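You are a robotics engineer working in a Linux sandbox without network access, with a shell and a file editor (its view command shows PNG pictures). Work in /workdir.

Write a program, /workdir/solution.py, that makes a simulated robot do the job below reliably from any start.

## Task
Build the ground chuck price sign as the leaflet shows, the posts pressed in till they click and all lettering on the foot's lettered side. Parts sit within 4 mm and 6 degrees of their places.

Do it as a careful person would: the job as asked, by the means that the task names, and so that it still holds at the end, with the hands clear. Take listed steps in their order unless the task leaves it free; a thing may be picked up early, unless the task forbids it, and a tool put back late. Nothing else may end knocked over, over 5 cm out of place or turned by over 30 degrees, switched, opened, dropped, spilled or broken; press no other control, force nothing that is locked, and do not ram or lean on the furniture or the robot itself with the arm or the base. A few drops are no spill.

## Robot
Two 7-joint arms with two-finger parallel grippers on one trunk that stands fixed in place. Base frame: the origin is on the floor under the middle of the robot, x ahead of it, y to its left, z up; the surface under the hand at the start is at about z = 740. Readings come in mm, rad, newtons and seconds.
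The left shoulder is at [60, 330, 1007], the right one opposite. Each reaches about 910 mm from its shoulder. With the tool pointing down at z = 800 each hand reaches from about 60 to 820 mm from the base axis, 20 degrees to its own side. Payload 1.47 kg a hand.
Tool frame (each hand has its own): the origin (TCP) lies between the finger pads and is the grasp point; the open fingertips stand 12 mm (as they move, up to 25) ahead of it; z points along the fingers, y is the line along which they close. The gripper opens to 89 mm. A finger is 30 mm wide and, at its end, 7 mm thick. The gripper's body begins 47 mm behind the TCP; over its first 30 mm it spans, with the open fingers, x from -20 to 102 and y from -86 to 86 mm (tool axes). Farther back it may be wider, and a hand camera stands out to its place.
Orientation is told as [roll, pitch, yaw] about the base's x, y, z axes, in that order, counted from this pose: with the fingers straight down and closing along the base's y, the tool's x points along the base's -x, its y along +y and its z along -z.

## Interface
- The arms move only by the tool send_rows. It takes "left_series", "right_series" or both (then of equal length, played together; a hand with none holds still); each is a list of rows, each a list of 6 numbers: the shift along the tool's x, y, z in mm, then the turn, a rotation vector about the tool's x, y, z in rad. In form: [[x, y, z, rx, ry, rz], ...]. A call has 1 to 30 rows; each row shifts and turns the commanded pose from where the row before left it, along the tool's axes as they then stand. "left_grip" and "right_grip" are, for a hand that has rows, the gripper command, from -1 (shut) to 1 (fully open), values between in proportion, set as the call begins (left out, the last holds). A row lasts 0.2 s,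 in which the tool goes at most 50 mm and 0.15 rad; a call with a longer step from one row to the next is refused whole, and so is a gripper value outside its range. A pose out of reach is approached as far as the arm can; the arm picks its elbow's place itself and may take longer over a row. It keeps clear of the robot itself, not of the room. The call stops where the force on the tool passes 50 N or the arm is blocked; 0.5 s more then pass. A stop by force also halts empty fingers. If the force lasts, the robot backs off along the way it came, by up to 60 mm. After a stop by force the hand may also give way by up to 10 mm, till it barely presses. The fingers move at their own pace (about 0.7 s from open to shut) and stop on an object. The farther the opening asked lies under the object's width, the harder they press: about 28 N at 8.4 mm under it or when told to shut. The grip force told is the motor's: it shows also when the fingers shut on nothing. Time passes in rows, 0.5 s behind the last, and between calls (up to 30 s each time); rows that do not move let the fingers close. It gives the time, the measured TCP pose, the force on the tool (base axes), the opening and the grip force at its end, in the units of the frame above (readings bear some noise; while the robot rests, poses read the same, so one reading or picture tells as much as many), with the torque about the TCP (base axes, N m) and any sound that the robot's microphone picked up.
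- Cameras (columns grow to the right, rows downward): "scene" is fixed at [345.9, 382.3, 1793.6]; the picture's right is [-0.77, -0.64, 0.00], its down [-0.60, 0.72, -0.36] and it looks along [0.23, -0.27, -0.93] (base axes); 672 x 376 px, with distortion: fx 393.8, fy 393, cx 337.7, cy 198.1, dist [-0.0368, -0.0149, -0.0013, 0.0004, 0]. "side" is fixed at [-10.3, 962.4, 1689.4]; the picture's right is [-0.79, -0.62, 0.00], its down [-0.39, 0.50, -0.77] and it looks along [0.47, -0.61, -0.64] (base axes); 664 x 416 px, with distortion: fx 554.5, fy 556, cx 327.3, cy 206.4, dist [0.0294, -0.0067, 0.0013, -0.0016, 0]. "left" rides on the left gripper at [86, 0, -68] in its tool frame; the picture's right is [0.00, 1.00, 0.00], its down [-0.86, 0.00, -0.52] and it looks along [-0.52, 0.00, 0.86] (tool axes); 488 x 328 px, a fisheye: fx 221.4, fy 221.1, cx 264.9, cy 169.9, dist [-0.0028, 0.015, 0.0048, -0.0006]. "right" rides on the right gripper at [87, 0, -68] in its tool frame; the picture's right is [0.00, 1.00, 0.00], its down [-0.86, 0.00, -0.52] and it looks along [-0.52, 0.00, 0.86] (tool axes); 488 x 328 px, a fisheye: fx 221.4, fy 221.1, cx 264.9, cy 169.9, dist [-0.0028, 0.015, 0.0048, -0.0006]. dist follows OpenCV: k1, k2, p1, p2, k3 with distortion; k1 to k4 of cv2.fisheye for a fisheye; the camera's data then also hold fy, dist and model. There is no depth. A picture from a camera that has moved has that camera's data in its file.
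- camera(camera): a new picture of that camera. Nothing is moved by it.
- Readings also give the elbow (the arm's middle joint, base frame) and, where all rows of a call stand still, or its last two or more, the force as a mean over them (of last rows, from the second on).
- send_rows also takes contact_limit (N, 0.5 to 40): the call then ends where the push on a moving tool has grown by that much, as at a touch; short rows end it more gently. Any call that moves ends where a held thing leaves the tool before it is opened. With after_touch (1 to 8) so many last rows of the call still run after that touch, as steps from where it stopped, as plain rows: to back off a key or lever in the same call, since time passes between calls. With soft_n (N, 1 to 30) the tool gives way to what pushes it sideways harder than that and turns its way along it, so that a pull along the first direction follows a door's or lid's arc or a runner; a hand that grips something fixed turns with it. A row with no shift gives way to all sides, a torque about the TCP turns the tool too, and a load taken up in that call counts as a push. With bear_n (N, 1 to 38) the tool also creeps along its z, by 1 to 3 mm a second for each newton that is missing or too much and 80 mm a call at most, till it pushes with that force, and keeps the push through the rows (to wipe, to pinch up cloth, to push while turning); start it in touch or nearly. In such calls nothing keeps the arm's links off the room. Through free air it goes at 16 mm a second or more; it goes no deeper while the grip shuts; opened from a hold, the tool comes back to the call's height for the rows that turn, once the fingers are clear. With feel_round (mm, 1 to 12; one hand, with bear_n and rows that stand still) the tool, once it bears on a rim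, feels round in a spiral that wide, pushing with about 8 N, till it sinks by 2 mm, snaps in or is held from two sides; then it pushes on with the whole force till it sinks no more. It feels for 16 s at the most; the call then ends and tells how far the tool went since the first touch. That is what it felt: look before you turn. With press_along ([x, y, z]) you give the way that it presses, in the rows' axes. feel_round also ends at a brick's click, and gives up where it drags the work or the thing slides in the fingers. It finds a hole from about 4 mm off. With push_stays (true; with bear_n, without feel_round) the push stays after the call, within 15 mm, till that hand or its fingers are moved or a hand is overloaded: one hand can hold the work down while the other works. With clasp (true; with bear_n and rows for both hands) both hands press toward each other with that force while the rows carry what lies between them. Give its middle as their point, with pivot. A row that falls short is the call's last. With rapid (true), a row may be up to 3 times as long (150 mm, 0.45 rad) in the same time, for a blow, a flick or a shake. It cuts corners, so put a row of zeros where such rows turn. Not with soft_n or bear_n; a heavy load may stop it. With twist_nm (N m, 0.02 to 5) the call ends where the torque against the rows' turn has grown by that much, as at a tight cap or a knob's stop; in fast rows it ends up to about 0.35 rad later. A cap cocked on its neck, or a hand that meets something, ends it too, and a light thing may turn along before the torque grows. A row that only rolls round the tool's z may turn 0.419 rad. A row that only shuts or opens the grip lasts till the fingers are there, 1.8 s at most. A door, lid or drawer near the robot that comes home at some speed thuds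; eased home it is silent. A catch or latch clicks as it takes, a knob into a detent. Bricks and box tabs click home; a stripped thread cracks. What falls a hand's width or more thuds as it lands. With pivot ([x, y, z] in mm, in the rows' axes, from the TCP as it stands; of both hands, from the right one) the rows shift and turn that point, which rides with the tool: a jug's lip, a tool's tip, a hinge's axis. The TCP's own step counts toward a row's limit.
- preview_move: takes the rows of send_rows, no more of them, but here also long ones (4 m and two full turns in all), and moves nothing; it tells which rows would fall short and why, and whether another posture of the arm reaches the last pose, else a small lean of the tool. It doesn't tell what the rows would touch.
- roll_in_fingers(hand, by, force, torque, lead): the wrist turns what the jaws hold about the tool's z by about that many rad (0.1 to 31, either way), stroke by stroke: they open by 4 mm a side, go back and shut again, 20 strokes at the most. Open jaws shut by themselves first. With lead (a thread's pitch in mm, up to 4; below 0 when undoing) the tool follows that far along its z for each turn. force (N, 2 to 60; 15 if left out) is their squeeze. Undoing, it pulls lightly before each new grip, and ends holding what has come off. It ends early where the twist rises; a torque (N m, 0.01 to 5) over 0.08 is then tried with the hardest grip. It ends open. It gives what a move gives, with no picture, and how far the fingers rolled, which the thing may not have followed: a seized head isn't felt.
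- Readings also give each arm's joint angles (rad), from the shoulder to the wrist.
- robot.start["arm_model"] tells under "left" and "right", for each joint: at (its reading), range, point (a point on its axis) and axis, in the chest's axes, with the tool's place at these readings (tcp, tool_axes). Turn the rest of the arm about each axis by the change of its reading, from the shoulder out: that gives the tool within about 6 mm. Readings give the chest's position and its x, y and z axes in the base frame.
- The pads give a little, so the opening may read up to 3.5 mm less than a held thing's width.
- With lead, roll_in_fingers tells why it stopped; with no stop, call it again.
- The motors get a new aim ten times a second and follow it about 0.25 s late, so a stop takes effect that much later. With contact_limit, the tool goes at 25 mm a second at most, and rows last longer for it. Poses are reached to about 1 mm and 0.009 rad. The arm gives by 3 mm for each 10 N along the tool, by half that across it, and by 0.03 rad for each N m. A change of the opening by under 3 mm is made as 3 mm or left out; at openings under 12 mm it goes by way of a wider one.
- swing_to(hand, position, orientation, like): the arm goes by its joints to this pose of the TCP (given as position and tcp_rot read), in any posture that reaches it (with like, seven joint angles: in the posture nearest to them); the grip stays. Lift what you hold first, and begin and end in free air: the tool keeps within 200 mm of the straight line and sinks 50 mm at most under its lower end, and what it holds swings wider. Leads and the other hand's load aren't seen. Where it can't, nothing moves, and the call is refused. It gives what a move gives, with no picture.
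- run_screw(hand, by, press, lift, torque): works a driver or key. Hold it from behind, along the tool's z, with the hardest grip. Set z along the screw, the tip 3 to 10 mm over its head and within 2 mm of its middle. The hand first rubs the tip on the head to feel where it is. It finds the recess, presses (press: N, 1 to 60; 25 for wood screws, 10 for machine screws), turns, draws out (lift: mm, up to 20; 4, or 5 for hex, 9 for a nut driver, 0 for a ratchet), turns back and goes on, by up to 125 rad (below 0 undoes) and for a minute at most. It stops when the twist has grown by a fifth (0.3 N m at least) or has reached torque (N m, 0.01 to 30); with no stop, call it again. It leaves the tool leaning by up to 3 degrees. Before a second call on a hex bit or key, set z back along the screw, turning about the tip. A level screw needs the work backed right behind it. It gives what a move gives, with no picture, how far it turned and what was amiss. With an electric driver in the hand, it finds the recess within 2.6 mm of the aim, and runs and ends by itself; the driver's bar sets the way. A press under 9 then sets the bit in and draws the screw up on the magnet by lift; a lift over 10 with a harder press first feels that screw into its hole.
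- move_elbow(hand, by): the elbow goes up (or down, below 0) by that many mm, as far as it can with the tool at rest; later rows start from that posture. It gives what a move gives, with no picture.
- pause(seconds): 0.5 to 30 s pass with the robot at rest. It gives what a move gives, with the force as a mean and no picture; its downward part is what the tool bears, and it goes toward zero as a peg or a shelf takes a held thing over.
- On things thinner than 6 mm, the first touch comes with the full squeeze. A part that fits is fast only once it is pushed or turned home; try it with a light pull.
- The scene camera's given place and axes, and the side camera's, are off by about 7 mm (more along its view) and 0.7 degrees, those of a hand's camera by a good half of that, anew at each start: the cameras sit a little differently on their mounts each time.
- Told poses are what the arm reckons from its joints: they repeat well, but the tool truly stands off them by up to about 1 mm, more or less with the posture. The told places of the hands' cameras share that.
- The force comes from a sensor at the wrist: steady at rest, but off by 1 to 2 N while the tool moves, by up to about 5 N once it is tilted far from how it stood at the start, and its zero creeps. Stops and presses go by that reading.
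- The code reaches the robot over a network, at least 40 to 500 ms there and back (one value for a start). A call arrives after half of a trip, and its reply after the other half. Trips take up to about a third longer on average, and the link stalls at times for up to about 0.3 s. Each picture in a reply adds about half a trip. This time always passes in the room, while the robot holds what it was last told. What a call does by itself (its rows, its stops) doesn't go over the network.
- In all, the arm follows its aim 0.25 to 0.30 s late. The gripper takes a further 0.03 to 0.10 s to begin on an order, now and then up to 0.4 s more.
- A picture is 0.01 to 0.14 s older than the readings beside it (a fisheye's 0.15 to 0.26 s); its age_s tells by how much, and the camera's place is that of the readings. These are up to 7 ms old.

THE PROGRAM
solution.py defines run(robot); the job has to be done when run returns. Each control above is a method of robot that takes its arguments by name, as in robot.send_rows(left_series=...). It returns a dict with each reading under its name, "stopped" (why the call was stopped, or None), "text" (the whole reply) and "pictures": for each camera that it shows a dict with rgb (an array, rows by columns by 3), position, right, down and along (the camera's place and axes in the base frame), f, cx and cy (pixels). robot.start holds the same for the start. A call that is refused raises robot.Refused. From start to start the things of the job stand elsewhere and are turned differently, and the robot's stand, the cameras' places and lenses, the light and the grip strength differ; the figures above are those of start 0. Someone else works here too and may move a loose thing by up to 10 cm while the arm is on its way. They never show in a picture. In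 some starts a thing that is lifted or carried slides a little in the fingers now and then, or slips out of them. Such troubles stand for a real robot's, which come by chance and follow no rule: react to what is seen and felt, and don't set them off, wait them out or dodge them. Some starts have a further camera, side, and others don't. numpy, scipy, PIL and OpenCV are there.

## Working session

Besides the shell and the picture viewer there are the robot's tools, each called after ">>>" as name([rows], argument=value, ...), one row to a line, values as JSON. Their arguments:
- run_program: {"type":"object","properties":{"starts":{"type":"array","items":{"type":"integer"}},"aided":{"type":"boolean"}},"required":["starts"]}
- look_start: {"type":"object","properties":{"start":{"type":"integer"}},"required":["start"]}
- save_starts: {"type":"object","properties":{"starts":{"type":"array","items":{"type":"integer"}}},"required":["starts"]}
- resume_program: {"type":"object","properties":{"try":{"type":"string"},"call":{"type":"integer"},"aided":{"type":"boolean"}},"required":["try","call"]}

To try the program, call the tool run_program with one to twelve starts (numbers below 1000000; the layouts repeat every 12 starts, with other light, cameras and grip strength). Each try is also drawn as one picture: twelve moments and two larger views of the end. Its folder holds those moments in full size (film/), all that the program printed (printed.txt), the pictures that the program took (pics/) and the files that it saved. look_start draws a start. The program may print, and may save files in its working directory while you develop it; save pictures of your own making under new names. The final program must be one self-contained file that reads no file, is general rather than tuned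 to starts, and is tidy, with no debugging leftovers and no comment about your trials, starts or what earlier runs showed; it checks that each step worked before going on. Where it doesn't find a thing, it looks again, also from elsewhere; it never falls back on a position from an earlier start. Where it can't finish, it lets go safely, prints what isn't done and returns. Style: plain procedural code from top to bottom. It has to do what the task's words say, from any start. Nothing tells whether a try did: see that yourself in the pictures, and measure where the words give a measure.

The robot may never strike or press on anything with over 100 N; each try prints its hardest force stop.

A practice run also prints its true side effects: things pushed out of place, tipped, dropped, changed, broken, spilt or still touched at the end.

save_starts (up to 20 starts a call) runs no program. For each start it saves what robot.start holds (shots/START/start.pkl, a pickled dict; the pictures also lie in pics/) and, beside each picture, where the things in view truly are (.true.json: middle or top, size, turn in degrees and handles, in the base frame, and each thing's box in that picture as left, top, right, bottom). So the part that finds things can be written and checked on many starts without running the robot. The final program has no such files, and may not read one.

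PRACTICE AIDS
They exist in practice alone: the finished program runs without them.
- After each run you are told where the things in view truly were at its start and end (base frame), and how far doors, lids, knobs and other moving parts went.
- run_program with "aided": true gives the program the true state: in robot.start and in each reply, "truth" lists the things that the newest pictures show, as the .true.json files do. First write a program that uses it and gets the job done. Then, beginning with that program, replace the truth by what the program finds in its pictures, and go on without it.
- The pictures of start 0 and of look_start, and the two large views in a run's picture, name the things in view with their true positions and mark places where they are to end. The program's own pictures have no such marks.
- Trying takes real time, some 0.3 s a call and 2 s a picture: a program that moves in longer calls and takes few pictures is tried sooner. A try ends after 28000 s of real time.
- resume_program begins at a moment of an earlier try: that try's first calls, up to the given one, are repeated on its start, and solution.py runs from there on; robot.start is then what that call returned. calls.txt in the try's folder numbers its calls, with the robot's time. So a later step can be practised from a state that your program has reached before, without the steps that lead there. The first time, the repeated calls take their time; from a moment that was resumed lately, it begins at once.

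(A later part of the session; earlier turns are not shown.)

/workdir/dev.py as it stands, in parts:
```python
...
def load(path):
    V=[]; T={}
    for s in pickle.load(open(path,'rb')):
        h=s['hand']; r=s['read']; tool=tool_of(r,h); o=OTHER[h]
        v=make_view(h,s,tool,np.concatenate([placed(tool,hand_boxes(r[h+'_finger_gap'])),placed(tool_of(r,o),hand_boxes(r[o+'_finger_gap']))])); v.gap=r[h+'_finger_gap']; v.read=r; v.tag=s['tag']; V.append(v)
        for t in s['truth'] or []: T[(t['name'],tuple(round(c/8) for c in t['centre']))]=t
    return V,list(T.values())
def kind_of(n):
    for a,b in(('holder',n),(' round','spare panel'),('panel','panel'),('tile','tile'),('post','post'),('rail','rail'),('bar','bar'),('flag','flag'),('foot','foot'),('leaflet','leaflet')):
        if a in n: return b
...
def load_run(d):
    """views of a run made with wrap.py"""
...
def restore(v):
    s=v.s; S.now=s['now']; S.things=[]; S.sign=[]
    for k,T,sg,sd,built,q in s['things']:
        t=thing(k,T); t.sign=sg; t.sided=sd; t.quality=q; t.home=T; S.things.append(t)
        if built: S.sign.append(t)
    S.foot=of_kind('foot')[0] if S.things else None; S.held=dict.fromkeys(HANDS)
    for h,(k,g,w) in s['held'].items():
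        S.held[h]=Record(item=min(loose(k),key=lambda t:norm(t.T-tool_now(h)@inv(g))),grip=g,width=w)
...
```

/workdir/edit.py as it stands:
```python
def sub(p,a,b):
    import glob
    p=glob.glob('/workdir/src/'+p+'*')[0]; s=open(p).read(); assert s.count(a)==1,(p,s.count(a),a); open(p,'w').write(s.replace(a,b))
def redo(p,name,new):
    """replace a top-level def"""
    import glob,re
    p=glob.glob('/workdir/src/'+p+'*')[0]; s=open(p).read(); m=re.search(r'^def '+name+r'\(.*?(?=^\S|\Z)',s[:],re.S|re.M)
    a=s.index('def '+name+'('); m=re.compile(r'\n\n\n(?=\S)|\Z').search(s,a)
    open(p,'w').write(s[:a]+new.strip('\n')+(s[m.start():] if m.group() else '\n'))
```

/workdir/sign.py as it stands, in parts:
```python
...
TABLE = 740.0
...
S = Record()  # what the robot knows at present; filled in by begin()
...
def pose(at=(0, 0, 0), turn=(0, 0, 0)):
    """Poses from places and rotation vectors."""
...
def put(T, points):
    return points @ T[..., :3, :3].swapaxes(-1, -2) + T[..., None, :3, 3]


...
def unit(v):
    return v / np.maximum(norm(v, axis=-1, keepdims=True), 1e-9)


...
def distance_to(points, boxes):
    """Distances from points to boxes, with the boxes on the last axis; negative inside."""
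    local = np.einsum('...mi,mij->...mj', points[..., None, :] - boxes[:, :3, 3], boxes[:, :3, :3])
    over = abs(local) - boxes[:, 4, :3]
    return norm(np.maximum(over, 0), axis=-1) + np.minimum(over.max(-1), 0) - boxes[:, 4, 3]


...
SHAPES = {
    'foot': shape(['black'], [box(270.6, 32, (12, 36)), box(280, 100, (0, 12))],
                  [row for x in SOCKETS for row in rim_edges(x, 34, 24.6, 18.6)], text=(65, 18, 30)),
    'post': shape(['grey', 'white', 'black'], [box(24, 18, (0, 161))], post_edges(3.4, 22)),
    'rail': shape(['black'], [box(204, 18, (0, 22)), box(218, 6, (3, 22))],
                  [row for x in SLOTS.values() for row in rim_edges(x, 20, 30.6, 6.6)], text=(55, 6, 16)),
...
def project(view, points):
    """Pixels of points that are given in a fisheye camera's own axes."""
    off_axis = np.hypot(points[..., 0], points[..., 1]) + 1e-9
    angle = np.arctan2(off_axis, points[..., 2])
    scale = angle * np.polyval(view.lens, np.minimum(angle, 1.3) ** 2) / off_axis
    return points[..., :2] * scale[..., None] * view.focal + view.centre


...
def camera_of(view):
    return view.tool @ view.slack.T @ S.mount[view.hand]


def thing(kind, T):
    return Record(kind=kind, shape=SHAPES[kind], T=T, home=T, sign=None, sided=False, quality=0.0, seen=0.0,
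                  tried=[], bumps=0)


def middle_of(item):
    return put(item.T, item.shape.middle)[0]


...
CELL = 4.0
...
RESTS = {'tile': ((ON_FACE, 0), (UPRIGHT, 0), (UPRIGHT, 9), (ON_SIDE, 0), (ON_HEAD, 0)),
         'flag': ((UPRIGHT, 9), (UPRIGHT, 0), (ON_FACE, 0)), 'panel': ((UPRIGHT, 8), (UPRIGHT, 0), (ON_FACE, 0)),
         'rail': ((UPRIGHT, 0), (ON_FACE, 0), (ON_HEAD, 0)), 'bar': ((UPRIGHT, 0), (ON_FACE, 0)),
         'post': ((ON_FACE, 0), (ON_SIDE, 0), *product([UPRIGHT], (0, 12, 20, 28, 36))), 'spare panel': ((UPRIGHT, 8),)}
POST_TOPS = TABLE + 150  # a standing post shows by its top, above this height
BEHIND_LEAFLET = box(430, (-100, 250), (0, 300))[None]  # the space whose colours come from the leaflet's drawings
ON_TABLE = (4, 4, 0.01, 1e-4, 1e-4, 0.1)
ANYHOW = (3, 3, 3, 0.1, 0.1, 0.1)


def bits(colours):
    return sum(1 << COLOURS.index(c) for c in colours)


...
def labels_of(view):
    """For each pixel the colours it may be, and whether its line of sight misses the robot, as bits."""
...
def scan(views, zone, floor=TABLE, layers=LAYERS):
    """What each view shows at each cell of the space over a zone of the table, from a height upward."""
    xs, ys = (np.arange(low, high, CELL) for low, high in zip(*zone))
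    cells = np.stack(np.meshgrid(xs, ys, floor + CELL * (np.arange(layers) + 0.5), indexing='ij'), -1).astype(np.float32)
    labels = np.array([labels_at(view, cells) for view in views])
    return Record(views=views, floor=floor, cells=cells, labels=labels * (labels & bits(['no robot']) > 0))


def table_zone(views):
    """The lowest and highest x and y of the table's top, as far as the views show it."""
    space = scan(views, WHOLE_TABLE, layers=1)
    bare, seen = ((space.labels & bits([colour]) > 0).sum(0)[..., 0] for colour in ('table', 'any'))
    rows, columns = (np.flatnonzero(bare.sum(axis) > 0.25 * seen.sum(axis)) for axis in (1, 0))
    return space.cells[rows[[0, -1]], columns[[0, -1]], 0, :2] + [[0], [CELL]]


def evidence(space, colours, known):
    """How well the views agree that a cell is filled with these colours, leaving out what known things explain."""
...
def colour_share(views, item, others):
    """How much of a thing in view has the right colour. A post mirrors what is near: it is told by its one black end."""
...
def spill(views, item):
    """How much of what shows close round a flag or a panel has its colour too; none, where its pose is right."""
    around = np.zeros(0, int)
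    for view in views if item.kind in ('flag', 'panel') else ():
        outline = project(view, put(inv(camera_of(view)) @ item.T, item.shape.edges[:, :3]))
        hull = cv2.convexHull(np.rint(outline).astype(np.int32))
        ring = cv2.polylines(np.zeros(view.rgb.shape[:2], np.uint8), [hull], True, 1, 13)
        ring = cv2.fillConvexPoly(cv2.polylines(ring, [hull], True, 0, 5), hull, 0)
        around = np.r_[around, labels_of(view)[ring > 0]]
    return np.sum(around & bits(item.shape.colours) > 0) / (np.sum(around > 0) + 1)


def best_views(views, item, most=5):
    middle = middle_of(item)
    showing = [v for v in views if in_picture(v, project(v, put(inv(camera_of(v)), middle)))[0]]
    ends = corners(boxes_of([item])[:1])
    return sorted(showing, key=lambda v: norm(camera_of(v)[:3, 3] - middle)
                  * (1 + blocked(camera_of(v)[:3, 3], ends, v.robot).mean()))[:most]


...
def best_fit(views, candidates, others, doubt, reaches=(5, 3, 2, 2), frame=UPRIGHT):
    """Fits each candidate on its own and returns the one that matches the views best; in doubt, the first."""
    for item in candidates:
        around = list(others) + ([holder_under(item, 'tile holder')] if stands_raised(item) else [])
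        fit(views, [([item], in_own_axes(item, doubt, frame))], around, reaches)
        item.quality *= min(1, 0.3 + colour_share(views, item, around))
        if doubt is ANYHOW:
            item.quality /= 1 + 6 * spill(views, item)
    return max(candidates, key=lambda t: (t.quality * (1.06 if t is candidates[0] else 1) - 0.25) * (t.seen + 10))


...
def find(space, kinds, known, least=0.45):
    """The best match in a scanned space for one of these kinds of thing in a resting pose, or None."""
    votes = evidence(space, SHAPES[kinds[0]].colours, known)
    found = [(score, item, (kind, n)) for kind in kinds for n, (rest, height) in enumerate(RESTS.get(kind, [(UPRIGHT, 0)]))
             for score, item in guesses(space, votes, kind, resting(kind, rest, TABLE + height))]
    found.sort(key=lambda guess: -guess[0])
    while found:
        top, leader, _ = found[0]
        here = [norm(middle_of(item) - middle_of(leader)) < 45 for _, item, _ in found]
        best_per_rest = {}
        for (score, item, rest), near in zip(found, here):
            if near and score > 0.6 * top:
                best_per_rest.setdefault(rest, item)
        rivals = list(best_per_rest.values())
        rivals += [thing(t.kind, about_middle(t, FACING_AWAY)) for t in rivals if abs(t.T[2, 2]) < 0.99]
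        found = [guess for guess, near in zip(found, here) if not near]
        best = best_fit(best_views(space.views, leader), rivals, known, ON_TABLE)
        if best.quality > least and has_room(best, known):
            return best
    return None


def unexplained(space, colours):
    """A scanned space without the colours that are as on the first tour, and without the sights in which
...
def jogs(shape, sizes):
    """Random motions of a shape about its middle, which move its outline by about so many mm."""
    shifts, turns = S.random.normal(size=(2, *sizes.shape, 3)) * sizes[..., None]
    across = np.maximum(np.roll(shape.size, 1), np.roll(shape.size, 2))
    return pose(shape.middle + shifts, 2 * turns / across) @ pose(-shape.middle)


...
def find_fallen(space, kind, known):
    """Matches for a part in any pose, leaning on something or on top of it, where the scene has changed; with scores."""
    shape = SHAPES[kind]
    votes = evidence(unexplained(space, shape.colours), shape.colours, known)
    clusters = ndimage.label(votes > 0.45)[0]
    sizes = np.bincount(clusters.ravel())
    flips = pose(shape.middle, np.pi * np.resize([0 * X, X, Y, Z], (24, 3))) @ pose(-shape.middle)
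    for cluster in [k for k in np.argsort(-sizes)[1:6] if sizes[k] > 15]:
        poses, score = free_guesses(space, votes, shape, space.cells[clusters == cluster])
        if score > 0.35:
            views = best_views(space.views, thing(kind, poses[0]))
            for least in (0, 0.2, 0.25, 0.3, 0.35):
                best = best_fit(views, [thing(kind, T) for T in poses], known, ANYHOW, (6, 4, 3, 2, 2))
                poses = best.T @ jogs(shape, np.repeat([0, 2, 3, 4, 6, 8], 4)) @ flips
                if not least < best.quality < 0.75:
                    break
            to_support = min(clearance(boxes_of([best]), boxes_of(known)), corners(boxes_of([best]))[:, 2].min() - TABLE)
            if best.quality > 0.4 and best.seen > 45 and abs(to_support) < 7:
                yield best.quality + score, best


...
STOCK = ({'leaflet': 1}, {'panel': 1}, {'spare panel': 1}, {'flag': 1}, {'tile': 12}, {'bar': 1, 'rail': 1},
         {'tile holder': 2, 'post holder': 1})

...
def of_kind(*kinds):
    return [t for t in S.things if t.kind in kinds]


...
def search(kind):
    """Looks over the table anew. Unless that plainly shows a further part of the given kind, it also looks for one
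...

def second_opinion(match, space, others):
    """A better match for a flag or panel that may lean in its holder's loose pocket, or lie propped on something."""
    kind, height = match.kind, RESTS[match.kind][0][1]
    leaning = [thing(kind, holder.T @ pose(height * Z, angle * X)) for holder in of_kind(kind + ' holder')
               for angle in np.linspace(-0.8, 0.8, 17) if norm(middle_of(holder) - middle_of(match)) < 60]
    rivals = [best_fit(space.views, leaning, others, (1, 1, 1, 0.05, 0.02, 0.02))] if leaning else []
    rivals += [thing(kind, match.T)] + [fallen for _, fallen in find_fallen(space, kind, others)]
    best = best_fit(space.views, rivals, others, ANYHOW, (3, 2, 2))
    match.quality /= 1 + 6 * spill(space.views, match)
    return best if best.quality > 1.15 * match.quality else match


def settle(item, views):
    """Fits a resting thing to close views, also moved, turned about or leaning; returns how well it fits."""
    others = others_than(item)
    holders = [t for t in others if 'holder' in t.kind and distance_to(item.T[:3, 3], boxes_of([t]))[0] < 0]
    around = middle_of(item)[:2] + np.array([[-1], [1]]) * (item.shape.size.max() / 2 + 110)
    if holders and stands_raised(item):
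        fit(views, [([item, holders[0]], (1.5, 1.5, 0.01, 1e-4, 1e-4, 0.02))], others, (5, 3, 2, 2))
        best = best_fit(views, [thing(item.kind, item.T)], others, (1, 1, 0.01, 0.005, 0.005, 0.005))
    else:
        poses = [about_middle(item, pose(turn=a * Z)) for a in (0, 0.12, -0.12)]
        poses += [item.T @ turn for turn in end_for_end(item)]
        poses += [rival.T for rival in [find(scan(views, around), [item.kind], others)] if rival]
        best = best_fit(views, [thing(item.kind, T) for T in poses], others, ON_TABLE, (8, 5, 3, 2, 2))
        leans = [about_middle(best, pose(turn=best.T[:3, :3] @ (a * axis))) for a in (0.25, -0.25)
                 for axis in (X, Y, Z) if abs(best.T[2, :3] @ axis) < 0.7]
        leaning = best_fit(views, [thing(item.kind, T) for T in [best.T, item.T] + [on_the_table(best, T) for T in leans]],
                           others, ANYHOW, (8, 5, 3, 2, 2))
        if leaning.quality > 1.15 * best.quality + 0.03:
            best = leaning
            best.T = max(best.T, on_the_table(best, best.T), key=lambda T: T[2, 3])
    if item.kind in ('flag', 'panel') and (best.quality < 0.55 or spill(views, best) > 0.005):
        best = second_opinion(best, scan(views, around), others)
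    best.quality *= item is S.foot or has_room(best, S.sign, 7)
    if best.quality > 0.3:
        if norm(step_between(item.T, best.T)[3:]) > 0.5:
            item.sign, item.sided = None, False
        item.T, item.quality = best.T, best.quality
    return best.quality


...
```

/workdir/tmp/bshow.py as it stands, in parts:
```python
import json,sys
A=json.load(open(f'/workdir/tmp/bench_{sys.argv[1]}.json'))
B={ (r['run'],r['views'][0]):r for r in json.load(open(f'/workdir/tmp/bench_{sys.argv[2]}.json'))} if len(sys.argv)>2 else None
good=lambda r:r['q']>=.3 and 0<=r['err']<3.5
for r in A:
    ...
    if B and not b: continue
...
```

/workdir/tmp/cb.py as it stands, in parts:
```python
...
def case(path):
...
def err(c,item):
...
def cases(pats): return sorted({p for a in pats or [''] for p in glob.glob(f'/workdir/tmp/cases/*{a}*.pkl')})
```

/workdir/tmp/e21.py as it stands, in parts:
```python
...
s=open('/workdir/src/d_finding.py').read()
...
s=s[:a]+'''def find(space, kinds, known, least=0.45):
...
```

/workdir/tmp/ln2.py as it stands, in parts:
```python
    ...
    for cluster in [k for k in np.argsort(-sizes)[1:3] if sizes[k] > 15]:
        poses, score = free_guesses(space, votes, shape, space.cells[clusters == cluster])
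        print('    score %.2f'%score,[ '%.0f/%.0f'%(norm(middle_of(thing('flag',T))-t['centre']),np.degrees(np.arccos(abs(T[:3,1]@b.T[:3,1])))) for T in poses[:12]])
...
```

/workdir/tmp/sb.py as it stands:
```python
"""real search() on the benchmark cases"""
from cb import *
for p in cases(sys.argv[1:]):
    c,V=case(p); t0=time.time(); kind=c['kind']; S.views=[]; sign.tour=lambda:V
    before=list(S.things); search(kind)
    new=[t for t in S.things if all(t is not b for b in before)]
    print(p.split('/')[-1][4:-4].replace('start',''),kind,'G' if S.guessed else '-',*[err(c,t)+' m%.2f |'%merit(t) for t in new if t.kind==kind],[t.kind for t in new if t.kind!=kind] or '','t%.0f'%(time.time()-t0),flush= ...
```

```bash
cd /workdir && cat > tmp/e31.py <<'E'
import sys; sys.path.insert(0,'/workdir')
from edit import *
redo('d_','free_guesses','''
def sights_missed(space, shape, cluster):
    """A measure, for poses of a shape, of how many of the lines of sight that show its colour in a cluster go past it."""
    views, cells = np.nonzero(space.labels[:, cluster] & bits(shape.colours))
    k = S.random.choice(len(views), 120)
    ends = np.array([camera_of(view)[:3, 3] for view in space.views])[views[k]], space.cells[cluster][cells[k]]

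    def missed(T):
        eye, cell = ((put(inv(T), points) - shape.middle) / (shape.size / 2 + 2) for points in ends)
        return np.clip(norm(np.cross(eye, unit(cell - eye)), axis=-1) - 1, 0, 1).mean(-1)

    return missed


def free_guesses(space, votes, kind, cluster):
    """Poses of any tilt in which a part best fills a cluster of cells, found by jogging random ones; and their score.
    A thin plate fills any thick cluster, so it also has to lie on the lines of sight that show its colour."""
    shape = SHAPES[kind]
    points = shape.middle + S.random.uniform(-1, 1, (6000, 3)) * (shape.size / 2 + 9)
    depth = distance_to(points, shape.boxes).min(1)
    inside, outside = points[depth < 0][:90], points[(depth > 5) & (depth < 9)][:90]
    missed = sights_missed(space, shape, cluster) if kind in PLATES else lambda T: 0

    def scores(T):
        filled, around = (ndimage.map_coordinates(votes, np.moveaxis(put(T, p) - space.cells[0, 0, 0], -1, 0) / CELL,
                                                  order=1, cval=-0.1).mean(-1) for p in (inside, outside))
        return filled - 0.6 * around - 2 * missed(T)

    T = pose(S.random.choice(space.cells[cluster], 3000), 3 * S.random.normal(size=(3000, 3))) @ pose(-shape.middle)
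    for count, size in zip(np.geomspace(400, 24, 14).astype(int), np.geomspace(20, 2, 14)):
        tries = T[np.argsort(-scores(T))[:count]] @ jogs(shape, np.linspace(0, np.full(count, size), 12))
        T = tries[scores(tries).argmax(0), np.arange(count)]
    return T, (scores(T) + 2 * missed(T)).max()
''')
sub('d_','''    shape = SHAPES[kind]
    votes = evidence(unexplained(space, shape.colours), shape.colours, known)
''','''    shape = SHAPES[kind]
    space = unexplained(space, shape.colours)
    votes = evidence(space, shape.colours, known)
''')
sub('d_','free_guesses(space, votes, shape, space.cells[clusters == cluster])','free_guesses(space, votes, kind, clusters == cluster)')
sub('d_',"if item.kind in ('flag', 'panel') else ():","if item.kind in PLATES else ():")
sub('g_',"if item.kind in ('flag', 'panel') and (best","if item.kind in PLATES and (best")
sub('d_',"POST_TOPS = ","PLATES = ('flag', 'panel')  # thin parts whose colour no other thing has\nPOST_TOPS = ")
E
python tmp/e31.py && sed -i "s/free_guesses(space, votes, shape, space.cells\[clusters == cluster\])/free_guesses(unexplained(space,shape.colours), votes, 'flag', clusters == cluster)/" tmp/ln2.py && time ./py tmp/ln2.py
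```

```text
026_start61 [256, 257] holders [(array([727.17, -96.55, 750.  ]), 107)] [674.0, 90.0, 752.0] -111.0 105
   truth-start q0.66 seen 44 spill 0.000 share 0.66   1.4 mm [-0.44 -1.25  0.56] tilt 102.6/105
   clusters [1964  374    4    4    4]
    score 0.37 ['8/18', '5/15', '6/20', '6/22', '6/14', '8/23', '16/25', '9/25', '8/13', '9/32', '8/22', '18/30']
    score 0.35 ['20/35', '57/7', '23/57', '58/17', '58/7', '61/14', '67/20', '63/12', '60/7', '61/20', '60/18', '64/19']
026_start61 [259, 260, 261, 262] holders [(array([727.17, -96.55, 750.  ]), 107)] [674.0, 90.0, 752.0] -111.0 105
   truth-start q0.70 seen 130 spill 0.000 share 0.75   1.9 mm [-0.5  -1.72  0.77] tilt 103.6/105
   clusters [1380    4    2    2    1]
    score 0.58 ['3/16', '4/16', '4/21', '5/16', '5/21', '13/18', '8/21', '5/10', '8/13', '14/18', '8/19', '8/16']
   fallen q0.76   2.0 mm [-0.6  -1.69  0.78] tilt 103.1/105
026_start61 [347, 348, 349] holders [(array([727.17, -96.55, 750.  ]), 107)] [674.0, 90.0, 752.0] -111.0 105
   truth-start q0.76 seen 42 spill 0.001 share 0.65   2.1 mm [ 0.39 -1.93 -0.64] tilt 103.0/105
   clusters [2309   12    5    2    2]
    score 0.51 ['41/56', '47/63', '37/37', '42/55', '34/29', '37/35', '37/40', '37/42', '32/27', '42/60', '40/35', '47/56']
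021_start60 [289, 290, 291, 292, 293] holders [] [720.0, 151.0, 778.0] -110.0 41
   truth-start q0.72 seen 156 spill 0.000 share 0.91   1.2 mm [ 1.06 -0.25 -0.6 ] tilt 40.6/41
   clusters [2323    1]
    score 0.82 ['8/4', '8/3', '6/3', '14/3', '11/5', '8/2', '15/2', '4/5', '15/2', '12/3', '9/1', '17/2']
021_start60 [312, 313] holders [] [720.0, 151.0, 778.0] -110.0 41
   truth-start q0.47 seen 49 spill 0.000 share 0.73   0.8 mm [ 0.67 -0.02 -0.46] tilt 39.3/41
   clusters [2382    2    1]
    score 0.85 ['18/8', '27/8', '22/8', '25/12', '24/7', '21/7', '30/7', '22/5', '26/11', '26/10', '17/6', '22/16']
026_start36 [165, 166, 167] holders [(array([724.67, 140.17, 750.  ]), 68)] [721.0, 144.0, 777.0] -111.0 12
   truth-start q0.54 seen 101 spill 0.000 share 0.44   1.7 mm [ 0.72 -0.93 -1.21] tilt 13.5/12
   clusters [619   2]
    score 0.86 ['16/7', '15/8', '11/7', '11/6', '7/8', '11/6', '15/11', '12/6', '15/11', '14/7', '12/11', '11/8']
026_start36 [187, 188] holders [(array([724.77, 140.25, 750.  ]), 69)] [721.0, 144.0, 777.0] -111.0 12
   truth-start q0.57 seen 66 spill 0.000 share 0.52   4.0 mm [-0.29  1.92  3.54] tilt 15.0/12
   clusters [1362  124    3    2    1]
    score 0.83 ['19/15', '12/29', '13/15', '17/18', '20/15', '14/25', '17/16', '11/28', '12/19', '22/17', '15/14', '11/13']
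    score 0.83 ['15/19', '11/20', '16/14', '7/15', '12/22', '10/19', '18/12', '21/14', '10/13', '17/19', '17/13', '10/13']
   fallen q0.57   6.1 mm [-0.8   3.06  5.18] tilt 15.1/12
   fallen q0.57   7.5 mm [-1.08  4.06  6.18] tilt 15.4/12
real	0m57.276s
user	0m46.580s
sys	0m2.707s
```

```bash
cd /workdir && cat > tmp/e32.py <<'E'
import sys; sys.path.insert(0,'/workdir')
from edit import *
sub('d_','''        item.quality *= min(1, 0.3 + colour_share(views, item, around))
        if doubt is ANYHOW:
            item.quality /= 1 + 6 * spill(views, item)
''','''        item.quality *= min(1, 0.3 + colour_share(views, item, around)) / (1 + 6 * spill(views, item))
''')
sub('d_','''    """How much of what shows close round a flag or a panel has its colour too; none, where its pose is right."""
    around = np.zeros(0, int)
    for view in views if item.kind in PLATES else ():
''','''    """How much of what shows close round a plate on the table has its colour too; none, where its pose is right."""
    around = np.zeros(0, int)
    for view in views if item.kind in PLATES and middle_of(item)[2] < TABLE + 80 else ():
''')
sub('d_',"best.seen > 45 and abs(to_support) < 7:","best.seen > 45 and -7 < to_support < (22 if kind in PLATES else 7):")
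redo('g_','second_opinion','''
def second_opinion(match, space, others):
    """A better match, if there is one, for a plate that leans in its holder's loose pocket or lies propped on something."""
    kind, rivals = match.kind, []
    for holder in of_kind(kind + ' holder'):
        leaning = [thing(kind, holder.T @ pose(RESTS[kind][0][1] * Z, angle * X)) for angle in np.linspace(-0.8, 0.8, 17)]
        rivals += [best_fit(space.views, leaning, others, (1, 1, 0.5, 0.05, 0.02, 0.02), frame=holder.T)]
    if all(t.quality < 0.48 for t in rivals):
        rivals += [fallen for _, fallen in find_fallen(space, kind, others)]
    return max([match] + rivals, key=lambda t: t.quality * (1.1 if t is match else 1))
''')
sub('g_',"{'tile holder': 2, 'post holder': 1})","{'tile holder': 2, 'post holder': 1}, {'flag holder': 1})")
E
python tmp/e32.py && cat tmp/st.py && time ./py tmp/bench.py new 021_start60,026,020_start54,020_start57,020_start59,021_start63,022_start72 flag panel && python tmp/bshow.py old new
```

```text
# first stock of every run, against the truth
from dev import *
import glob, multiprocessing as mp, time
def one(d):
    V=load_run(d); views=[V[i] for i in range(16)]; restore(V[16]); t0=time.time()
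    S.foot=find(scan(views,table_zone(views)),['foot'],[],0.15); S.things,S.sign=[S.foot],[S.foot]; take_stock(views)
    T={(t['name'],tuple(t['centre'])):t for v in views for t in v.s['truth']}.values(); out=[]; used=set()
    for t in T:
        k=kind_of(t['name']); c=[x for x in S.things if x.kind==k or 'holder' in k and 'holder' in x.kind]
        x=min(c,key=lambda x:norm(middle_of(x)-t['centre']),default=None); e=norm(middle_of(x)-t['centre']) if x else 999
        if e<15: used.add(id(x))
        if e>5: out.append(f"{t['name']} {e:.0f}")
    out+=[f'extra {x.kind} {middle_of(x).round()}' for x in S.things if id(x) not in used]
    return d.split('/')[-1]+' '+str(table_zone(views).ravel())+' %.0fs '%(time.time()-t0)+'; '.join(out)
if __name__=='__main__':
    for r in mp.Pool(2).map(one,sorted(sum([glob.glob(f'/workdir/runs/{p}*') for p in sys.argv[1:]],[]))): print(r)
flag 60 good 43 wrong 11 lost-but-there 5 gone 1 cpu 3.8
panel 15 good 14 wrong 1 lost-but-there 0 gone 0 cpu 0.6
021_start60 248 2 flag tilt 11 | q0.58 err 10.3 est 14 | q0.43 err 2.9 est 11
021_start60 250 3 flag tilt 41 | q0.03 err 55.1 est 14 | q0.79 err 2.8 est 41
021_start60 289 5 flag tilt 41 | q0.37 err 9.8 est 25 | q0.80 err 1.6 est 41
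021_start60 295 4 flag tilt 41 | q0.31 err 12.1 est 25 | q0.81 err 2.0 est 40
021_start60 300 5 flag tilt 41 | q0.36 err 10.4 est 25 | q0.72 err 2.1 est 41
021_start60 306 5 flag tilt 41 | q0.37 err 11.3 est 25 | q0.73 err 1.7 est 41
021_start60 312 2 flag tilt 41 | q0.47 err 7.5 est 19 | q0.57 err 11.0 est 53
021_start60 315 5 flag tilt 41 | q0.28 err 7.1 est 19 | q0.84 err 1.8 est 41
021_start60 356 2 flag tilt 41 | q0.75 err 4.4 est 42 | q0.75 err 4.4 est 42
021_start60 359 3 flag tilt 117 | q0.75 err 9.7 est 72 | q0.64 err 20.4 est 85
021_start60 362 2 flag tilt 117 | q0.64 err 9.6 est 72 | q0.84 err 1.2 est 117
022_start72 114 2 panel tilt 0 | q0.63 err 15.6 est 0 | q0.46 err 15.6 est 0
026_start36 165 3 flag tilt 12 | q0.13 err 4.9 est 0 | q0.54 err 2.2 est 13
026_start36 184 2 flag tilt 12 | q0.57 err 8.6 est 23 | q0.52 err 2.0 est 14
026_start36 187 2 flag tilt 12 | q0.58 err 9.5 est 23 | q0.57 err 5.9 est 15
026_start36 190 2 flag tilt 12 | q0.53 err 7.8 est 23 | q0.48 err 4.4 est 8
026_start36 193 2 flag tilt 12 | q0.57 err 8.1 est 23 | q0.51 err 2.0 est 13
026_start36 196 5 flag tilt 12 | q0.45 err 6.4 est 20 | q0.48 err 7.4 est 14
026_start36 202 2 flag tilt 12 | q0.49 err 5.7 est 20 | q0.52 err 4.0 est 10
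026_start36 205 2 flag tilt 12 | q0.70 err 9.8 est 12 | q0.56 err 6.7 est 20
026_start36 234 2 flag tilt 12 | q0.46 err 11.5 est 28 | q0.49 err 3.9 est 8
026_start36 237 2 flag tilt 12 | q0.45 err 14.5 est 27 | q0.53 err 2.0 est 14
026_start36 240 2 flag tilt 12 | q0.50 err 18.3 est 27 | q0.51 err 1.8 est 14
026_start36 243 2 flag tilt 12 | q0.48 err 20.7 est 28 | q0.62 err 6.9 est 15
026_start36 246 2 flag tilt 12 | q0.48 err 24.8 est 28 | q0.55 err 2.0 est 14
026_start36 249 5 flag tilt 12 | q0.33 err 19.9 est 27 | q0.74 err 1.9 est 13
026_start36 255 4 flag tilt 12 | q0.28 err 24.7 est 26 | q0.63 err 3.5 est 14
026_start36 275 3 flag tilt 12 | q0.10 err 5.0 est 0 | q0.61 err 1.3 est 13
026_start36 314 3 flag tilt 12 | q0.51 err 12.3 est 26 | q0.53 err 4.0 est 9
026_start36 318 2 flag tilt 12 | q0.52 err 17.0 est 154 | q0.52 err 2.9 est 12
026_start36 321 5 flag tilt 12 | q0.29 err 16.9 est 153 | q0.57 err 1.6 est 13
026_start61 256 2 flag tilt 105 | q0.47 err 19.4 est 144 | q0.28 err 20.6 est 155
026_start61 259 4 flag tilt 105 | q0.36 err 18.7 est 145 | q0.77 err 1.9 est 104
026_start61 264 2 flag tilt 105 | q0.47 err 20.5 est 26 | q0.77 err 2.2 est 102
026_start61 267 3 flag tilt 105 | q0.22 err 20.5 est 26 | q0.09 err 20.5 est 26
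026_start61 325 2 flag tilt 105 | q0.46 err 19.1 est 152 | q0.23 err 18.9 est 151
026_start61 328 3 flag tilt 105 | q0.14 err 19.1 est 152 | q0.10 err 19.1 est 152
026_start61 347 3 flag tilt 105 | q0.48 err 18.0 est 29 | q0.23 err 14.3 est 44
026_start61 351 5 flag tilt 105 | q0.33 err 11.4 est 134 | q0.63 err 2.4 est 104
real	2m49.895s
user	4m6.108s
sys	0m5.638s
```

```bash
cd /workdir; cat tmp/cb.py; grep -n -A32 "> examine <panel" runs/022_start72/log.txt | grep -v "#" | cut -c1-170 | head -50; time ./py tmp/st.py 022
```

```text
"""benchmark helpers"""
import glob,time
from dev import *
def views_of(L):
    out=[]
    for s in L:
        v=make_view(s['hand'],s['picture'],s['tool'],s['robot']); v.s=s; out.append(v)
    return out
def case(path):
    c=pickle.load(open(path,'rb'))
    if not hasattr(S,'grips'):
        class R: start=c['start']
        begin(R)
    S.first_views=views_of(c['old']); V=views_of(c['new']); s=c['new'][-1]
    S.mount=dict(s['mount']); S.table_colour=dict(s['colour']); restore(V[-1]); S.guessed=[]
    return c,V
def err(c,item):
    if item is None: return 'NONE'
    t=min(c['lost'],key=lambda t:norm(middle_of(item)-t['centre']))
    return f"d{norm(middle_of(item)-t['centre']):5.1f} q{item.quality:.2f} tilt {np.degrees(np.arccos(item.T[2,2])):3.0f}/{t['tilt']:3.0f}"
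def cases(pats): return sorted({p for a in pats or [''] for p in glob.glob(f'/workdir/tmp/cases/*{a}*.pkl')})
859:> examine <panel  [593.42 400.32 774.  ] q0.55>
864- @ view 114 left call 599
869- @ view 115 left call 605
870- > settle <panel  [593.42 400.32 774.  ] q0.55> .
871- < settle 0.63 <panel  [594.02 402.64 774.  ] q0.63> cpu0.1
872- ink panel ['0.420 d0.56 s1.00', None] None
874- @ view 116 left call 608
875- ink panel ['0.531 d0.89 s1.00', None] None
877- @ view 117 left call 611
878- ink panel ['0.534 d0.89 s1.00', None] None
879-< examine None <panel  [594.02 402.64 774.  ] q0.63> cpu1.3
880-  truth ground chuck panel est-true [ 0.02 15.64 -0.  ] yaw -87.0 tilt 0 est yaw -87.4 tilt 0.0
881-> plan_pick <panel  [594.02 402.64 774.  ] q0.63> .
882-< plan_pick {cost=0.16 hand=left width=6.00 spare=14.00} <panel  [594.02 402.64 774.  ] q0.63> cpu1.1
883-> pick_up <panel  [594.02 402.64 774.  ] q0.63> {cost=0.16 hand=left width=6.00 spare=14.00}
886- @ view 118 left call 615
891-< pick_up None <panel  [592.86 402.24 844.9 ] q0.63> cpu0.1
--
927:> examine <panel  [379.91  -0.1  767.07] q0.63>
932- @ view 123 right call 648
934- @ view 124 right call 651
935- > settle <panel  [379.91  -0.1  767.07] q0.63> .
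936- < settle 0.77 <panel  [380.11 -16.08 766.  ] q0.77> cpu0.4
937- ink panel [None, None] None
939- @ view 125 right call 654
940- ink panel ['0.560 d0.90 s1.00', None] panel
941-< examine None <panel panel [380.11 -16.08 766.  ] q0.77> cpu1.3
942-  truth ground chuck panel est-true [ 0.11 -0.08  0.  ] yaw -90.0 tilt 0 est yaw -89.8 tilt 0.0
943-> plan_pick <panel panel [380.11 -16.08 766.  ] q0.77> .
944-< plan_pick {cost=0.22 hand=left width=6.00 spare=14.00} <panel panel [380.11 -16.08 766.  ] q0.77> cpu2.0
945-> pick_up <panel panel [380.11 -16.08 766.  ] q0.77> {cost=0.22 hand=left width=6.00 spare=14.00}
951- @ view 126 left call 661
956-< pick_up None <panel panel [378.8  -14.63 836.72] q0.77> cpu0.1
957-> put_in left {cost=0.14 spare=14.00}
022_start72 [ 194. -548.  990.  752.] 44s ground chuck panel 13; panel holder 13
022_start73 [ 194. -648.  990.  648.] 42s 
022_start74 [ 194. -548.  990.  752.] 45s 
022_start75 [ 194. -648.  990.  652.] 40s 
022_start76 [ 194. -648.  990.  652.] 43s 
022_start77 [ 194. -548.  990.  752.] 44s 
022_start78 [ 194. -452.  990.  848.] 40s 
022_start79 [ 194. -648.  990.  652.] 45s 
022_start80 [ 194. -600.  990.  700.] 42s figure eight tile 8
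022_start81 [ 194. -648.  990.  652.] 45s 
022_start82 [ 190. -648.  990.  652.] 43s 
022_start83 [ 194. -496.  990.  800.] 43s 
real	4m31.564s
user	7m16.432s
sys	0m6.090s
```

```bash
cd /workdir && cat > tmp/e33.py <<'E'
import sys; sys.path.insert(0,'/workdir')
from edit import *
sub('d_','''        found = [guess for guess, near''','''        rivals += [thing(t.kind, t.T @ pose(x * X)) for t in rivals if t.kind in PLATES for x in (-12, 12)]
        found = [guess for guess, near''')
sub('g_','''        leaning = [thing(kind, holder.T @ pose(RESTS[kind][0][1] * Z, angle * X)) for angle in np.linspace(-0.8, 0.8, 17)]
''','''        leaning = [thing(kind, holder.T @ pose([x, 0, RESTS[kind][0][1]], angle * X))
                   for x, angle in product((0, -11, 11), np.linspace(-0.8, 0.8, 17))]
''')
E
python tmp/e33.py && cat > tmp/st2.py <<'E'
# panel and flag in the first stock, with and without the spill term
from dev import *
import glob, multiprocessing as mp, time
def one(d):
    V=load_run(d); views=[V[i] for i in range(16)]; restore(V[16])
    known=[t for t in S.things if t.kind in('foot','leaflet')]; before={t.kind:t for t in S.things}
    space=scan(views,table_zone(views)); out=d.split('/')[-1]
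    for k in PLATES:
        x=find(space,[k],known,0.2)
        t=[t for v in views for t in v.s['truth'] or [] if kind_of(t['name'])==k]
        if not x: out+=f' | {k} NONE'; continue
        out+=' | %s q%.2f (was %.2f) spill %.3f err %.1f (was %.1f)'%(k,x.quality,before[k].quality if k in before else -1,spill(best_views(views,x),x),norm(middle_of(x)-t[0]['centre']) if t else -1,norm(middle_of(before[k])-t[0]['centre']) if t and k in before else -1)
    return out
if __name__=='__main__':
    for r in mp.Pool(2).map(one,sorted(sum([[d for d in glob.glob(f'/workdir/runs/{p}*') if glob.glob(d+'/views.pkl')] for p in sys.argv[1:]],[])),1): print(r)
E
time ./py tmp/st2.py 022 021 020 019 026
```

```text
019_start37 | flag q0.55 (was 0.60) spill 0.012 err 4.4 (was 1.1) | panel q0.77 (was 0.77) spill 0.000 err 3.1 (was 0.5)
019_start40 | flag q0.77 (was 0.77) spill 0.000 err 1.0 (was 1.4) | panel q0.67 (was 0.67) spill 0.000 err 2.4 (was 0.8)
019_start41 | flag q0.65 (was 0.65) spill 0.000 err 2.6 (was 0.5) | panel q0.69 (was 0.69) spill 0.000 err 1.0 (was 0.3)
019_start44 | flag q0.78 (was 0.78) spill 0.000 err 0.8 (was 0.6) | panel q0.57 (was 0.57) spill 0.000 err 1.8 (was 1.2)
019_start45 | flag q0.64 (was 0.65) spill 0.003 err 11.7 (was 1.4) | panel q0.71 (was 0.71) spill 0.000 err 2.8 (was 0.2)
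019_start46 | flag q0.83 (was 0.83) spill 0.000 err 1.9 (was 1.9) | panel q0.81 (was 0.81) spill 0.000 err 2.3 (was 0.8)
019_start47 | flag q0.72 (was 0.72) spill 0.000 err 2.4 (was 1.4) | panel q0.83 (was 0.83) spill 0.000 err 0.4 (was 0.3)
020_start54 | flag q0.63 (was 0.68) spill 0.014 err 11.2 (was 0.8) | panel q0.79 (was 0.79) spill 0.000 err 1.5 (was 0.4)
020_start55 | flag q0.78 (was 0.78) spill 0.000 err 1.5 (was 1.1) | panel q0.79 (was 0.79) spill 0.000 err 1.3 (was 0.3)
020_start56 | flag q0.81 (was 0.81) spill 0.000 err 1.2 (was 0.9) | panel q0.81 (was 0.81) spill 0.000 err 1.4 (was 0.8)
020_start57 | flag q0.60 (was 0.60) spill 0.000 err 2.1 (was 0.9) | panel q0.48 (was 0.48) spill 0.002 err 9.4 (was 1.3)
020_start58 | flag q0.77 (was 0.77) spill 0.000 err 2.0 (was 1.7) | panel q0.78 (was 0.78) spill 0.000 err 2.2 (was 0.4)
020_start59 | flag q0.70 (was 0.70) spill 0.000 err 2.0 (was 0.9) | panel q0.91 (was 0.91) spill 0.000 err 0.5 (was 0.2)
021_start55 | flag q0.79 (was 0.79) spill 0.000 err 1.3 (was 1.0) | panel q0.77 (was 0.77) spill 0.000 err 1.4 (was 0.2)
021_start57 | flag q0.59 (was 0.59) spill 0.000 err 2.1 (was 1.0) | panel q0.84 (was 0.84) spill 0.000 err 1.4 (was 1.7)
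021_start58 | flag q0.80 (was 0.80) spill 0.000 err 2.0 (was 1.6) | panel q0.77 (was 0.77) spill 0.000 err 2.3 (was 0.5)
021_start60 | flag q0.72 (was 0.72) spill 0.000 err 2.3 (was 1.2) | panel q0.56 (was 0.51) spill 0.030 err 17.7 (was 0.8)
021_start61 | flag q0.52 (was 0.56) spill 0.011 err 3.3 (was 1.2) | panel q0.70 (was 0.70) spill 0.000 err 3.9 (was 1.4)
021_start62 | flag q0.73 (was 0.73) spill 0.000 err 1.3 (was 1.1) | panel q0.76 (was 0.76) spill 0.000 err 1.8 (was 1.1)
021_start63 | flag q0.63 (was 0.65) spill 0.004 err 11.3 (was 1.1) | panel q0.83 (was 0.83) spill 0.000 err 1.2 (was 0.3)
022_start72 | flag q0.69 (was 0.69) spill 0.000 err 1.8 (was 0.5) | panel q0.48 (was 0.55) spill 0.031 err 16.6 (was 13.3)
022_start73 | flag q0.61 (was 0.62) spill 0.001 err 2.9 (was 1.7) | panel q0.51 (was 0.52) spill 0.001 err 9.9 (was 1.5)
022_start74 | flag q0.72 (was 0.72) spill 0.000 err 1.2 (was 0.7) | panel q0.61 (was 0.61) spill 0.000 err 2.3 (was 0.6)
022_start75 | flag q0.65 (was 0.65) spill 0.000 err 3.4 (was 0.6) | panel q0.80 (was 0.80) spill 0.000 err 1.1 (was 0.0)
022_start76 | flag q0.66 (was 0.66) spill 0.000 err 2.0 (was 1.0) | panel q0.81 (was 0.81) spill 0.000 err 1.2 (was 0.8)
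022_start77 | flag q0.64 (was 0.64) spill 0.000 err 2.3 (was 0.5) | panel q0.69 (was 0.69) spill 0.000 err 1.2 (was 0.4)
022_start78 | flag q0.65 (was 0.65) spill 0.000 err 2.2 (was 0.6) | panel q0.74 (was 0.74) spill 0.000 err 1.9 (was 1.0)
022_start79 | flag q0.78 (was 0.78) spill 0.000 err 1.0 (was 1.2) | panel q0.75 (was 0.75) spill 0.000 err 0.8 (was 1.0)
022_start80 | flag q0.68 (was 0.68) spill 0.000 err 2.0 (was 0.6) | panel q0.77 (was 0.77) spill 0.000 err 1.7 (was 1.1)
022_start81 | flag q0.69 (was 0.69) spill 0.000 err 2.6 (was 1.0) | panel q0.61 (was 0.62) spill 0.002 err 4.6 (was 1.1)
022_start82 | flag q0.73 (was 0.73) spill 0.000 err 1.6 (was 1.5) | panel q0.62 (was 0.62) spill 0.000 err 3.1 (was 0.6)
022_start83 | flag q0.68 (was 0.68) spill 0.000 err 2.3 (was 1.5) | panel q0.62 (was 0.62) spill 0.000 err 3.4 (was 1.2)
026_start36 | flag q0.74 (was 0.69) spill 0.000 err 2.3 (was 1.2) | panel q0.52 (was 0.48) spill 0.039 err 15.5 (was 1.7)
026_start38 | flag q0.73 (was 0.73) spill 0.000 err 1.2 (was 1.0) | panel q0.60 (was 0.60) spill 0.000 err 2.5 (was 0.4)
026_start44 | flag q0.81 (was 0.81) spill 0.000 err 0.7 (was 0.5) | panel q0.75 (was 0.75) spill 0.000 err 2.4 (was 0.8)
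026_start61 | flag q0.58 (was 0.59) spill 0.003 err 3.0 (was 1.1) | panel q0.69 (was 0.69) spill 0.000 err 4.1 (was 1.5)
real	1m50.136s
user	2m32.146s
sys	0m4.844s
```

```bash
cd /workdir && cat > tmp/e34.py <<'E'
import sys; sys.path.insert(0,'/workdir')
from edit import *
sub('d_','''        rivals += [thing(t.kind, t.T @ pose(x * X)) for t in rivals if t.kind in PLATES for x in (-12, 12)]
''','')
redo('d_','spill','''
def containment(views, item):
    """How fully a plate's outline holds the patch of its colour: 1, or less where the colour shows close round it too."""
    around = np.zeros(0, int)
    for view in views if item.kind in PLATES else ():
        outline = project(view, put(inv(camera_of(view)) @ item.T, item.shape.edges[:, :3]))
        hull = cv2.convexHull(np.rint(outline).astype(np.int32))
        ring = cv2.polylines(np.zeros(view.rgb.shape[:2], np.uint8), [hull], True, 1, 13)
        ring = cv2.fillConvexPoly(cv2.polylines(ring, [hull], True, 0, 5), hull, 0)
        around = np.r_[around, labels_of(view)[ring > 0]]
    return 1 / (1 + 6 * np.sum(around & bits(item.shape.colours) > 0) / (np.sum(around > 0) + 1))
''')
sub('d_','''        item.quality *= min(1, 0.3 + colour_share(views, item, around)) / (1 + 6 * spill(views, item))
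''','''        item.quality *= min(1, 0.3 + colour_share(views, item, around))
        if doubt in (ANYHOW, IN_POCKET):
            item.quality *= containment(views, item)
''')
sub('d_',"ANYHOW = (3, 3, 3, 0.1, 0.1, 0.1)\n","IN_POCKET = (1, 1, 0.5, 0.05, 0.02, 0.02)\nANYHOW = (3, 3, 3, 0.1, 0.1, 0.1)\n")
sub('g_',"others, (1, 1, 0.5, 0.05, 0.02, 0.02), frame=holder.T)","others, IN_POCKET, frame=holder.T)")
sub('g_',"key=lambda t: t.quality * (1.1 if t is match else 1))","key=lambda t: t.quality * (1.1 * containment(space.views, t) if t is match else 1))")
sub('g_',"spill(views, best) > 0.005","containment(views, best) < 0.97")
E
python tmp/e34.py && time ./py tmp/bench.py new 019,020,021,022,026 flag panel && python tmp/bshow.py old new
```

```text
flag 84 good 67 wrong 13 lost-but-there 3 gone 1 cpu 3.1
panel 44 good 44 wrong 0 lost-but-there 0 gone 0 cpu 0.2
021_start60 248 2 flag tilt 11 | q0.58 err 10.3 est 14 | q0.43 err 2.9 est 11
021_start60 250 3 flag tilt 41 | q0.03 err 55.1 est 14 | q0.79 err 2.8 est 41
021_start60 289 5 flag tilt 41 | q0.37 err 9.8 est 25 | q0.80 err 1.6 est 41
021_start60 295 4 flag tilt 41 | q0.31 err 12.1 est 25 | q0.81 err 2.0 est 40
021_start60 300 5 flag tilt 41 | q0.36 err 10.4 est 25 | q0.72 err 2.1 est 41
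021_start60 306 5 flag tilt 41 | q0.37 err 11.3 est 25 | q0.73 err 1.7 est 41
021_start60 312 2 flag tilt 41 | q0.47 err 7.5 est 19 | q0.57 err 11.0 est 53
021_start60 315 5 flag tilt 41 | q0.28 err 7.1 est 19 | q0.84 err 1.8 est 41
021_start60 356 2 flag tilt 41 | q0.75 err 4.4 est 42 | q0.75 err 4.4 est 42
021_start60 359 3 flag tilt 117 | q0.75 err 9.7 est 72 | q0.64 err 13.8 est 89
021_start60 362 2 flag tilt 117 | q0.64 err 9.6 est 72 | q0.84 err 1.2 est 117
022_start72 114 2 panel tilt 0 | q0.63 err 15.6 est 0 | q0.73 err 0.9 est 1
026_start36 165 3 flag tilt 12 | q0.13 err 4.9 est 0 | q0.54 err 2.2 est 13
026_start36 184 2 flag tilt 12 | q0.57 err 8.6 est 23 | q0.52 err 2.0 est 14
026_start36 187 2 flag tilt 12 | q0.58 err 9.5 est 23 | q0.57 err 6.5 est 14
026_start36 190 2 flag tilt 12 | q0.53 err 7.8 est 23 | q0.48 err 4.4 est 8
026_start36 193 2 flag tilt 12 | q0.57 err 8.1 est 23 | q0.51 err 2.0 est 13
026_start36 196 5 flag tilt 12 | q0.45 err 6.4 est 20 | q0.49 err 7.4 est 14
026_start36 202 2 flag tilt 12 | q0.49 err 5.7 est 20 | q0.52 err 4.0 est 10
026_start36 205 2 flag tilt 12 | q0.70 err 9.8 est 12 | q0.57 err 6.7 est 20
026_start36 234 2 flag tilt 12 | q0.46 err 11.5 est 28 | q0.49 err 3.9 est 8
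026_start36 237 2 flag tilt 12 | q0.45 err 14.5 est 27 | q0.53 err 2.0 est 14
026_start36 240 2 flag tilt 12 | q0.50 err 18.3 est 27 | q0.51 err 1.8 est 14
026_start36 243 2 flag tilt 12 | q0.48 err 20.7 est 28 | q0.62 err 6.9 est 15
026_start36 246 2 flag tilt 12 | q0.48 err 24.8 est 28 | q0.55 err 2.0 est 14
026_start36 249 5 flag tilt 12 | q0.33 err 19.9 est 27 | q0.74 err 1.9 est 13
026_start36 255 4 flag tilt 12 | q0.28 err 24.7 est 26 | q0.63 err 3.5 est 14
026_start36 275 3 flag tilt 12 | q0.10 err 5.0 est 0 | q0.61 err 1.3 est 13
026_start36 314 3 flag tilt 12 | q0.51 err 12.3 est 26 | q0.53 err 4.0 est 9
026_start36 318 2 flag tilt 12 | q0.52 err 17.0 est 154 | q0.52 err 2.9 est 12
026_start36 321 5 flag tilt 12 | q0.29 err 16.9 est 153 | q0.57 err 1.6 est 13
026_start61 256 2 flag tilt 105 | q0.47 err 19.4 est 144 | q0.30 err 20.6 est 155
026_start61 259 4 flag tilt 105 | q0.36 err 18.7 est 145 | q0.77 err 1.9 est 104
026_start61 264 2 flag tilt 105 | q0.47 err 20.5 est 26 | q0.77 err 2.2 est 102
026_start61 267 3 flag tilt 105 | q0.22 err 20.5 est 26 | q0.10 err 20.5 est 26
026_start61 325 2 flag tilt 105 | q0.46 err 19.1 est 152 | q0.33 err 18.2 est 151
026_start61 328 3 flag tilt 105 | q0.14 err 19.1 est 152 | q0.12 err 19.1 est 152
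026_start61 347 3 flag tilt 105 | q0.48 err 18.0 est 29 | q0.37 err 13.3 est 44
026_start61 351 5 flag tilt 105 | q0.33 err 11.4 est 134 | q0.63 err 2.3 est 104
real	3m36.835s
user	5m22.178s
sys	0m6.357s
```

```bash
cd /workdir && cat tmp/mkcases.py | head -30; ./py tmp/mkcases.py 026_start36 026_start61 026_start38 021_start60 021_start63 2>&1 | tail -3; cat > tmp/sb2.py <<'E'
import sys,importlib
sys.path.insert(0,'/workdir/tmp')
if sys.argv[1]=='old': sys.modules['sign']=importlib.import_module('final_v2')
from cb import *
n={}
for p in cases([]):
    c=pickle.load(open(p,'rb')); kind=c['kind']; r=p.split('/')[-1].rsplit('_',1)[0]
    n[r,kind]=n.get((r,kind),0)+1
    if kind not in('flag','panel') or n[r,kind]>4: continue
    c,V=case(p); t0=time.time(); S.views=[]; sign.tour=lambda:V; S.random=np.random.default_rng(0)
    before=list(S.things); search(kind)
    new=[t for t in S.things if all(t is not b for b in before)]
    print(p.split('/')[-1][4:-4].replace('start',''),kind,'G' if S.guessed else '-',*[err(c,t) for t in new if t.kind==kind],[t.kind for t in new if t.kind!=kind] or '',flush=True)
E
(PYTHONPATH=/workdir timeout 560 python tmp/sb2.py old > tmp/sb_old.txt 2>&1 &) ; PYTHONPATH=/workdir timeout 560 python tmp/sb2.py new > tmp/sb_new.txt 2>&1; paste -d'|' tmp/sb_old.txt tmp/sb_new.txt | column -t -s'|' | cut -c1-190
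```

```text
"""benchmark cases: first tour + a later tour at the same stations, after a part was lost"""
import glob,re,sys,os
from dev import *
for d in sorted(sum([glob.glob('runs/'+p+'*') for p in sys.argv[1:]],[])):
    if not os.path.exists(d+'/views.pkl'): continue
    sh=pickle.load(open(d+'/views.pkl','rb')); st=pickle.load(open(d+'/start.pkl','rb'))
    if not sh[0]['truth']: continue
    L=open(d+'/log.txt').read().split('\n'); kind=None; last=None; n1=None; done=[]
    for l in L:
        if m:=re.search(r'@ view (\d+)',l): last=int(m.group(1))
        if m:=re.search(r'SETBACK the (\w+) (slipped|is not|has moved)',l): kind=m.group(1)
        if m:=re.search(r'> (pick_up|examine) <(\w+)',l): kind=m.group(2)
        if '< take_stock' in l:
            if n1 is None: n1=last+1; continue
            if norm(sh[last]['tool']-sh[n1-1]['tool'])>8 or kind not in RESTS: continue
            first=last
            while first>last-n1+1 and min(norm(sh[first-1]['tool']-s['tool']) for s in sh[:n1])<8: first-=1
            tour=sh[first:last+1]
            known=[put(T,SHAPES[k].middle)[0] for k,T,*_ in tour[-1]['things'] if k==kind]
            tr={tuple(np.round(t['centre'])):t for s in tour for t in s['truth'] or [] if kind_of(t['name'])==kind}
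            lost=[t for t in tr.values() if all(norm(np.array(t['centre'])-p)>9 for p in known)]
            key=(kind,[np.round(np.array(t['centre'])/10).tolist() for t in lost])
            if not lost or key in done: continue
            done.append(key); name=f"{d.split('/')[1]}_{last}"
            pickle.dump(dict(kind=kind,old=sh[:n1],new=tour,lost=lost,start=st),open(f'tmp/cases/{name}.pkl','wb'))
            print(name,kind,len(tour),[(np.round(t['centre']).astype(int).tolist(),round(t['tilt'])) for t in lost])
026_start61_41 post 16 [([601, -238, 769], 90)]
026_start61_163 panel 16 [([703, 22, 756], 96)]
026_start61_209 flag 16 [([674, 90, 752], 105)]bash: column: command not found
```

```bash
cd /workdir && sleep 20; pgrep -f sb2.py; paste -d'|' tmp/sb_old.txt tmp/sb_new.txt | sed 's/|[0-9_]* [a-z]*/  ||/' | cut -c1-190
```

```text
Traceback (most recent call last):|Traceback (most recent call last):
  File "/workdir/tmp/sb2.py", line 3, in <module>  || File "/workdir/tmp/sb2.py", line 4, in <module>
    if sys.argv[1]=='old': sys.modules['sign']=importlib.import_module('final_v2')  ||   from cb import *
  File "/workdir/tmp/final_v2.py", line 9, in <module>|
    import cv2|
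ModuleNotFoundError: No module named 'cv2'|
```

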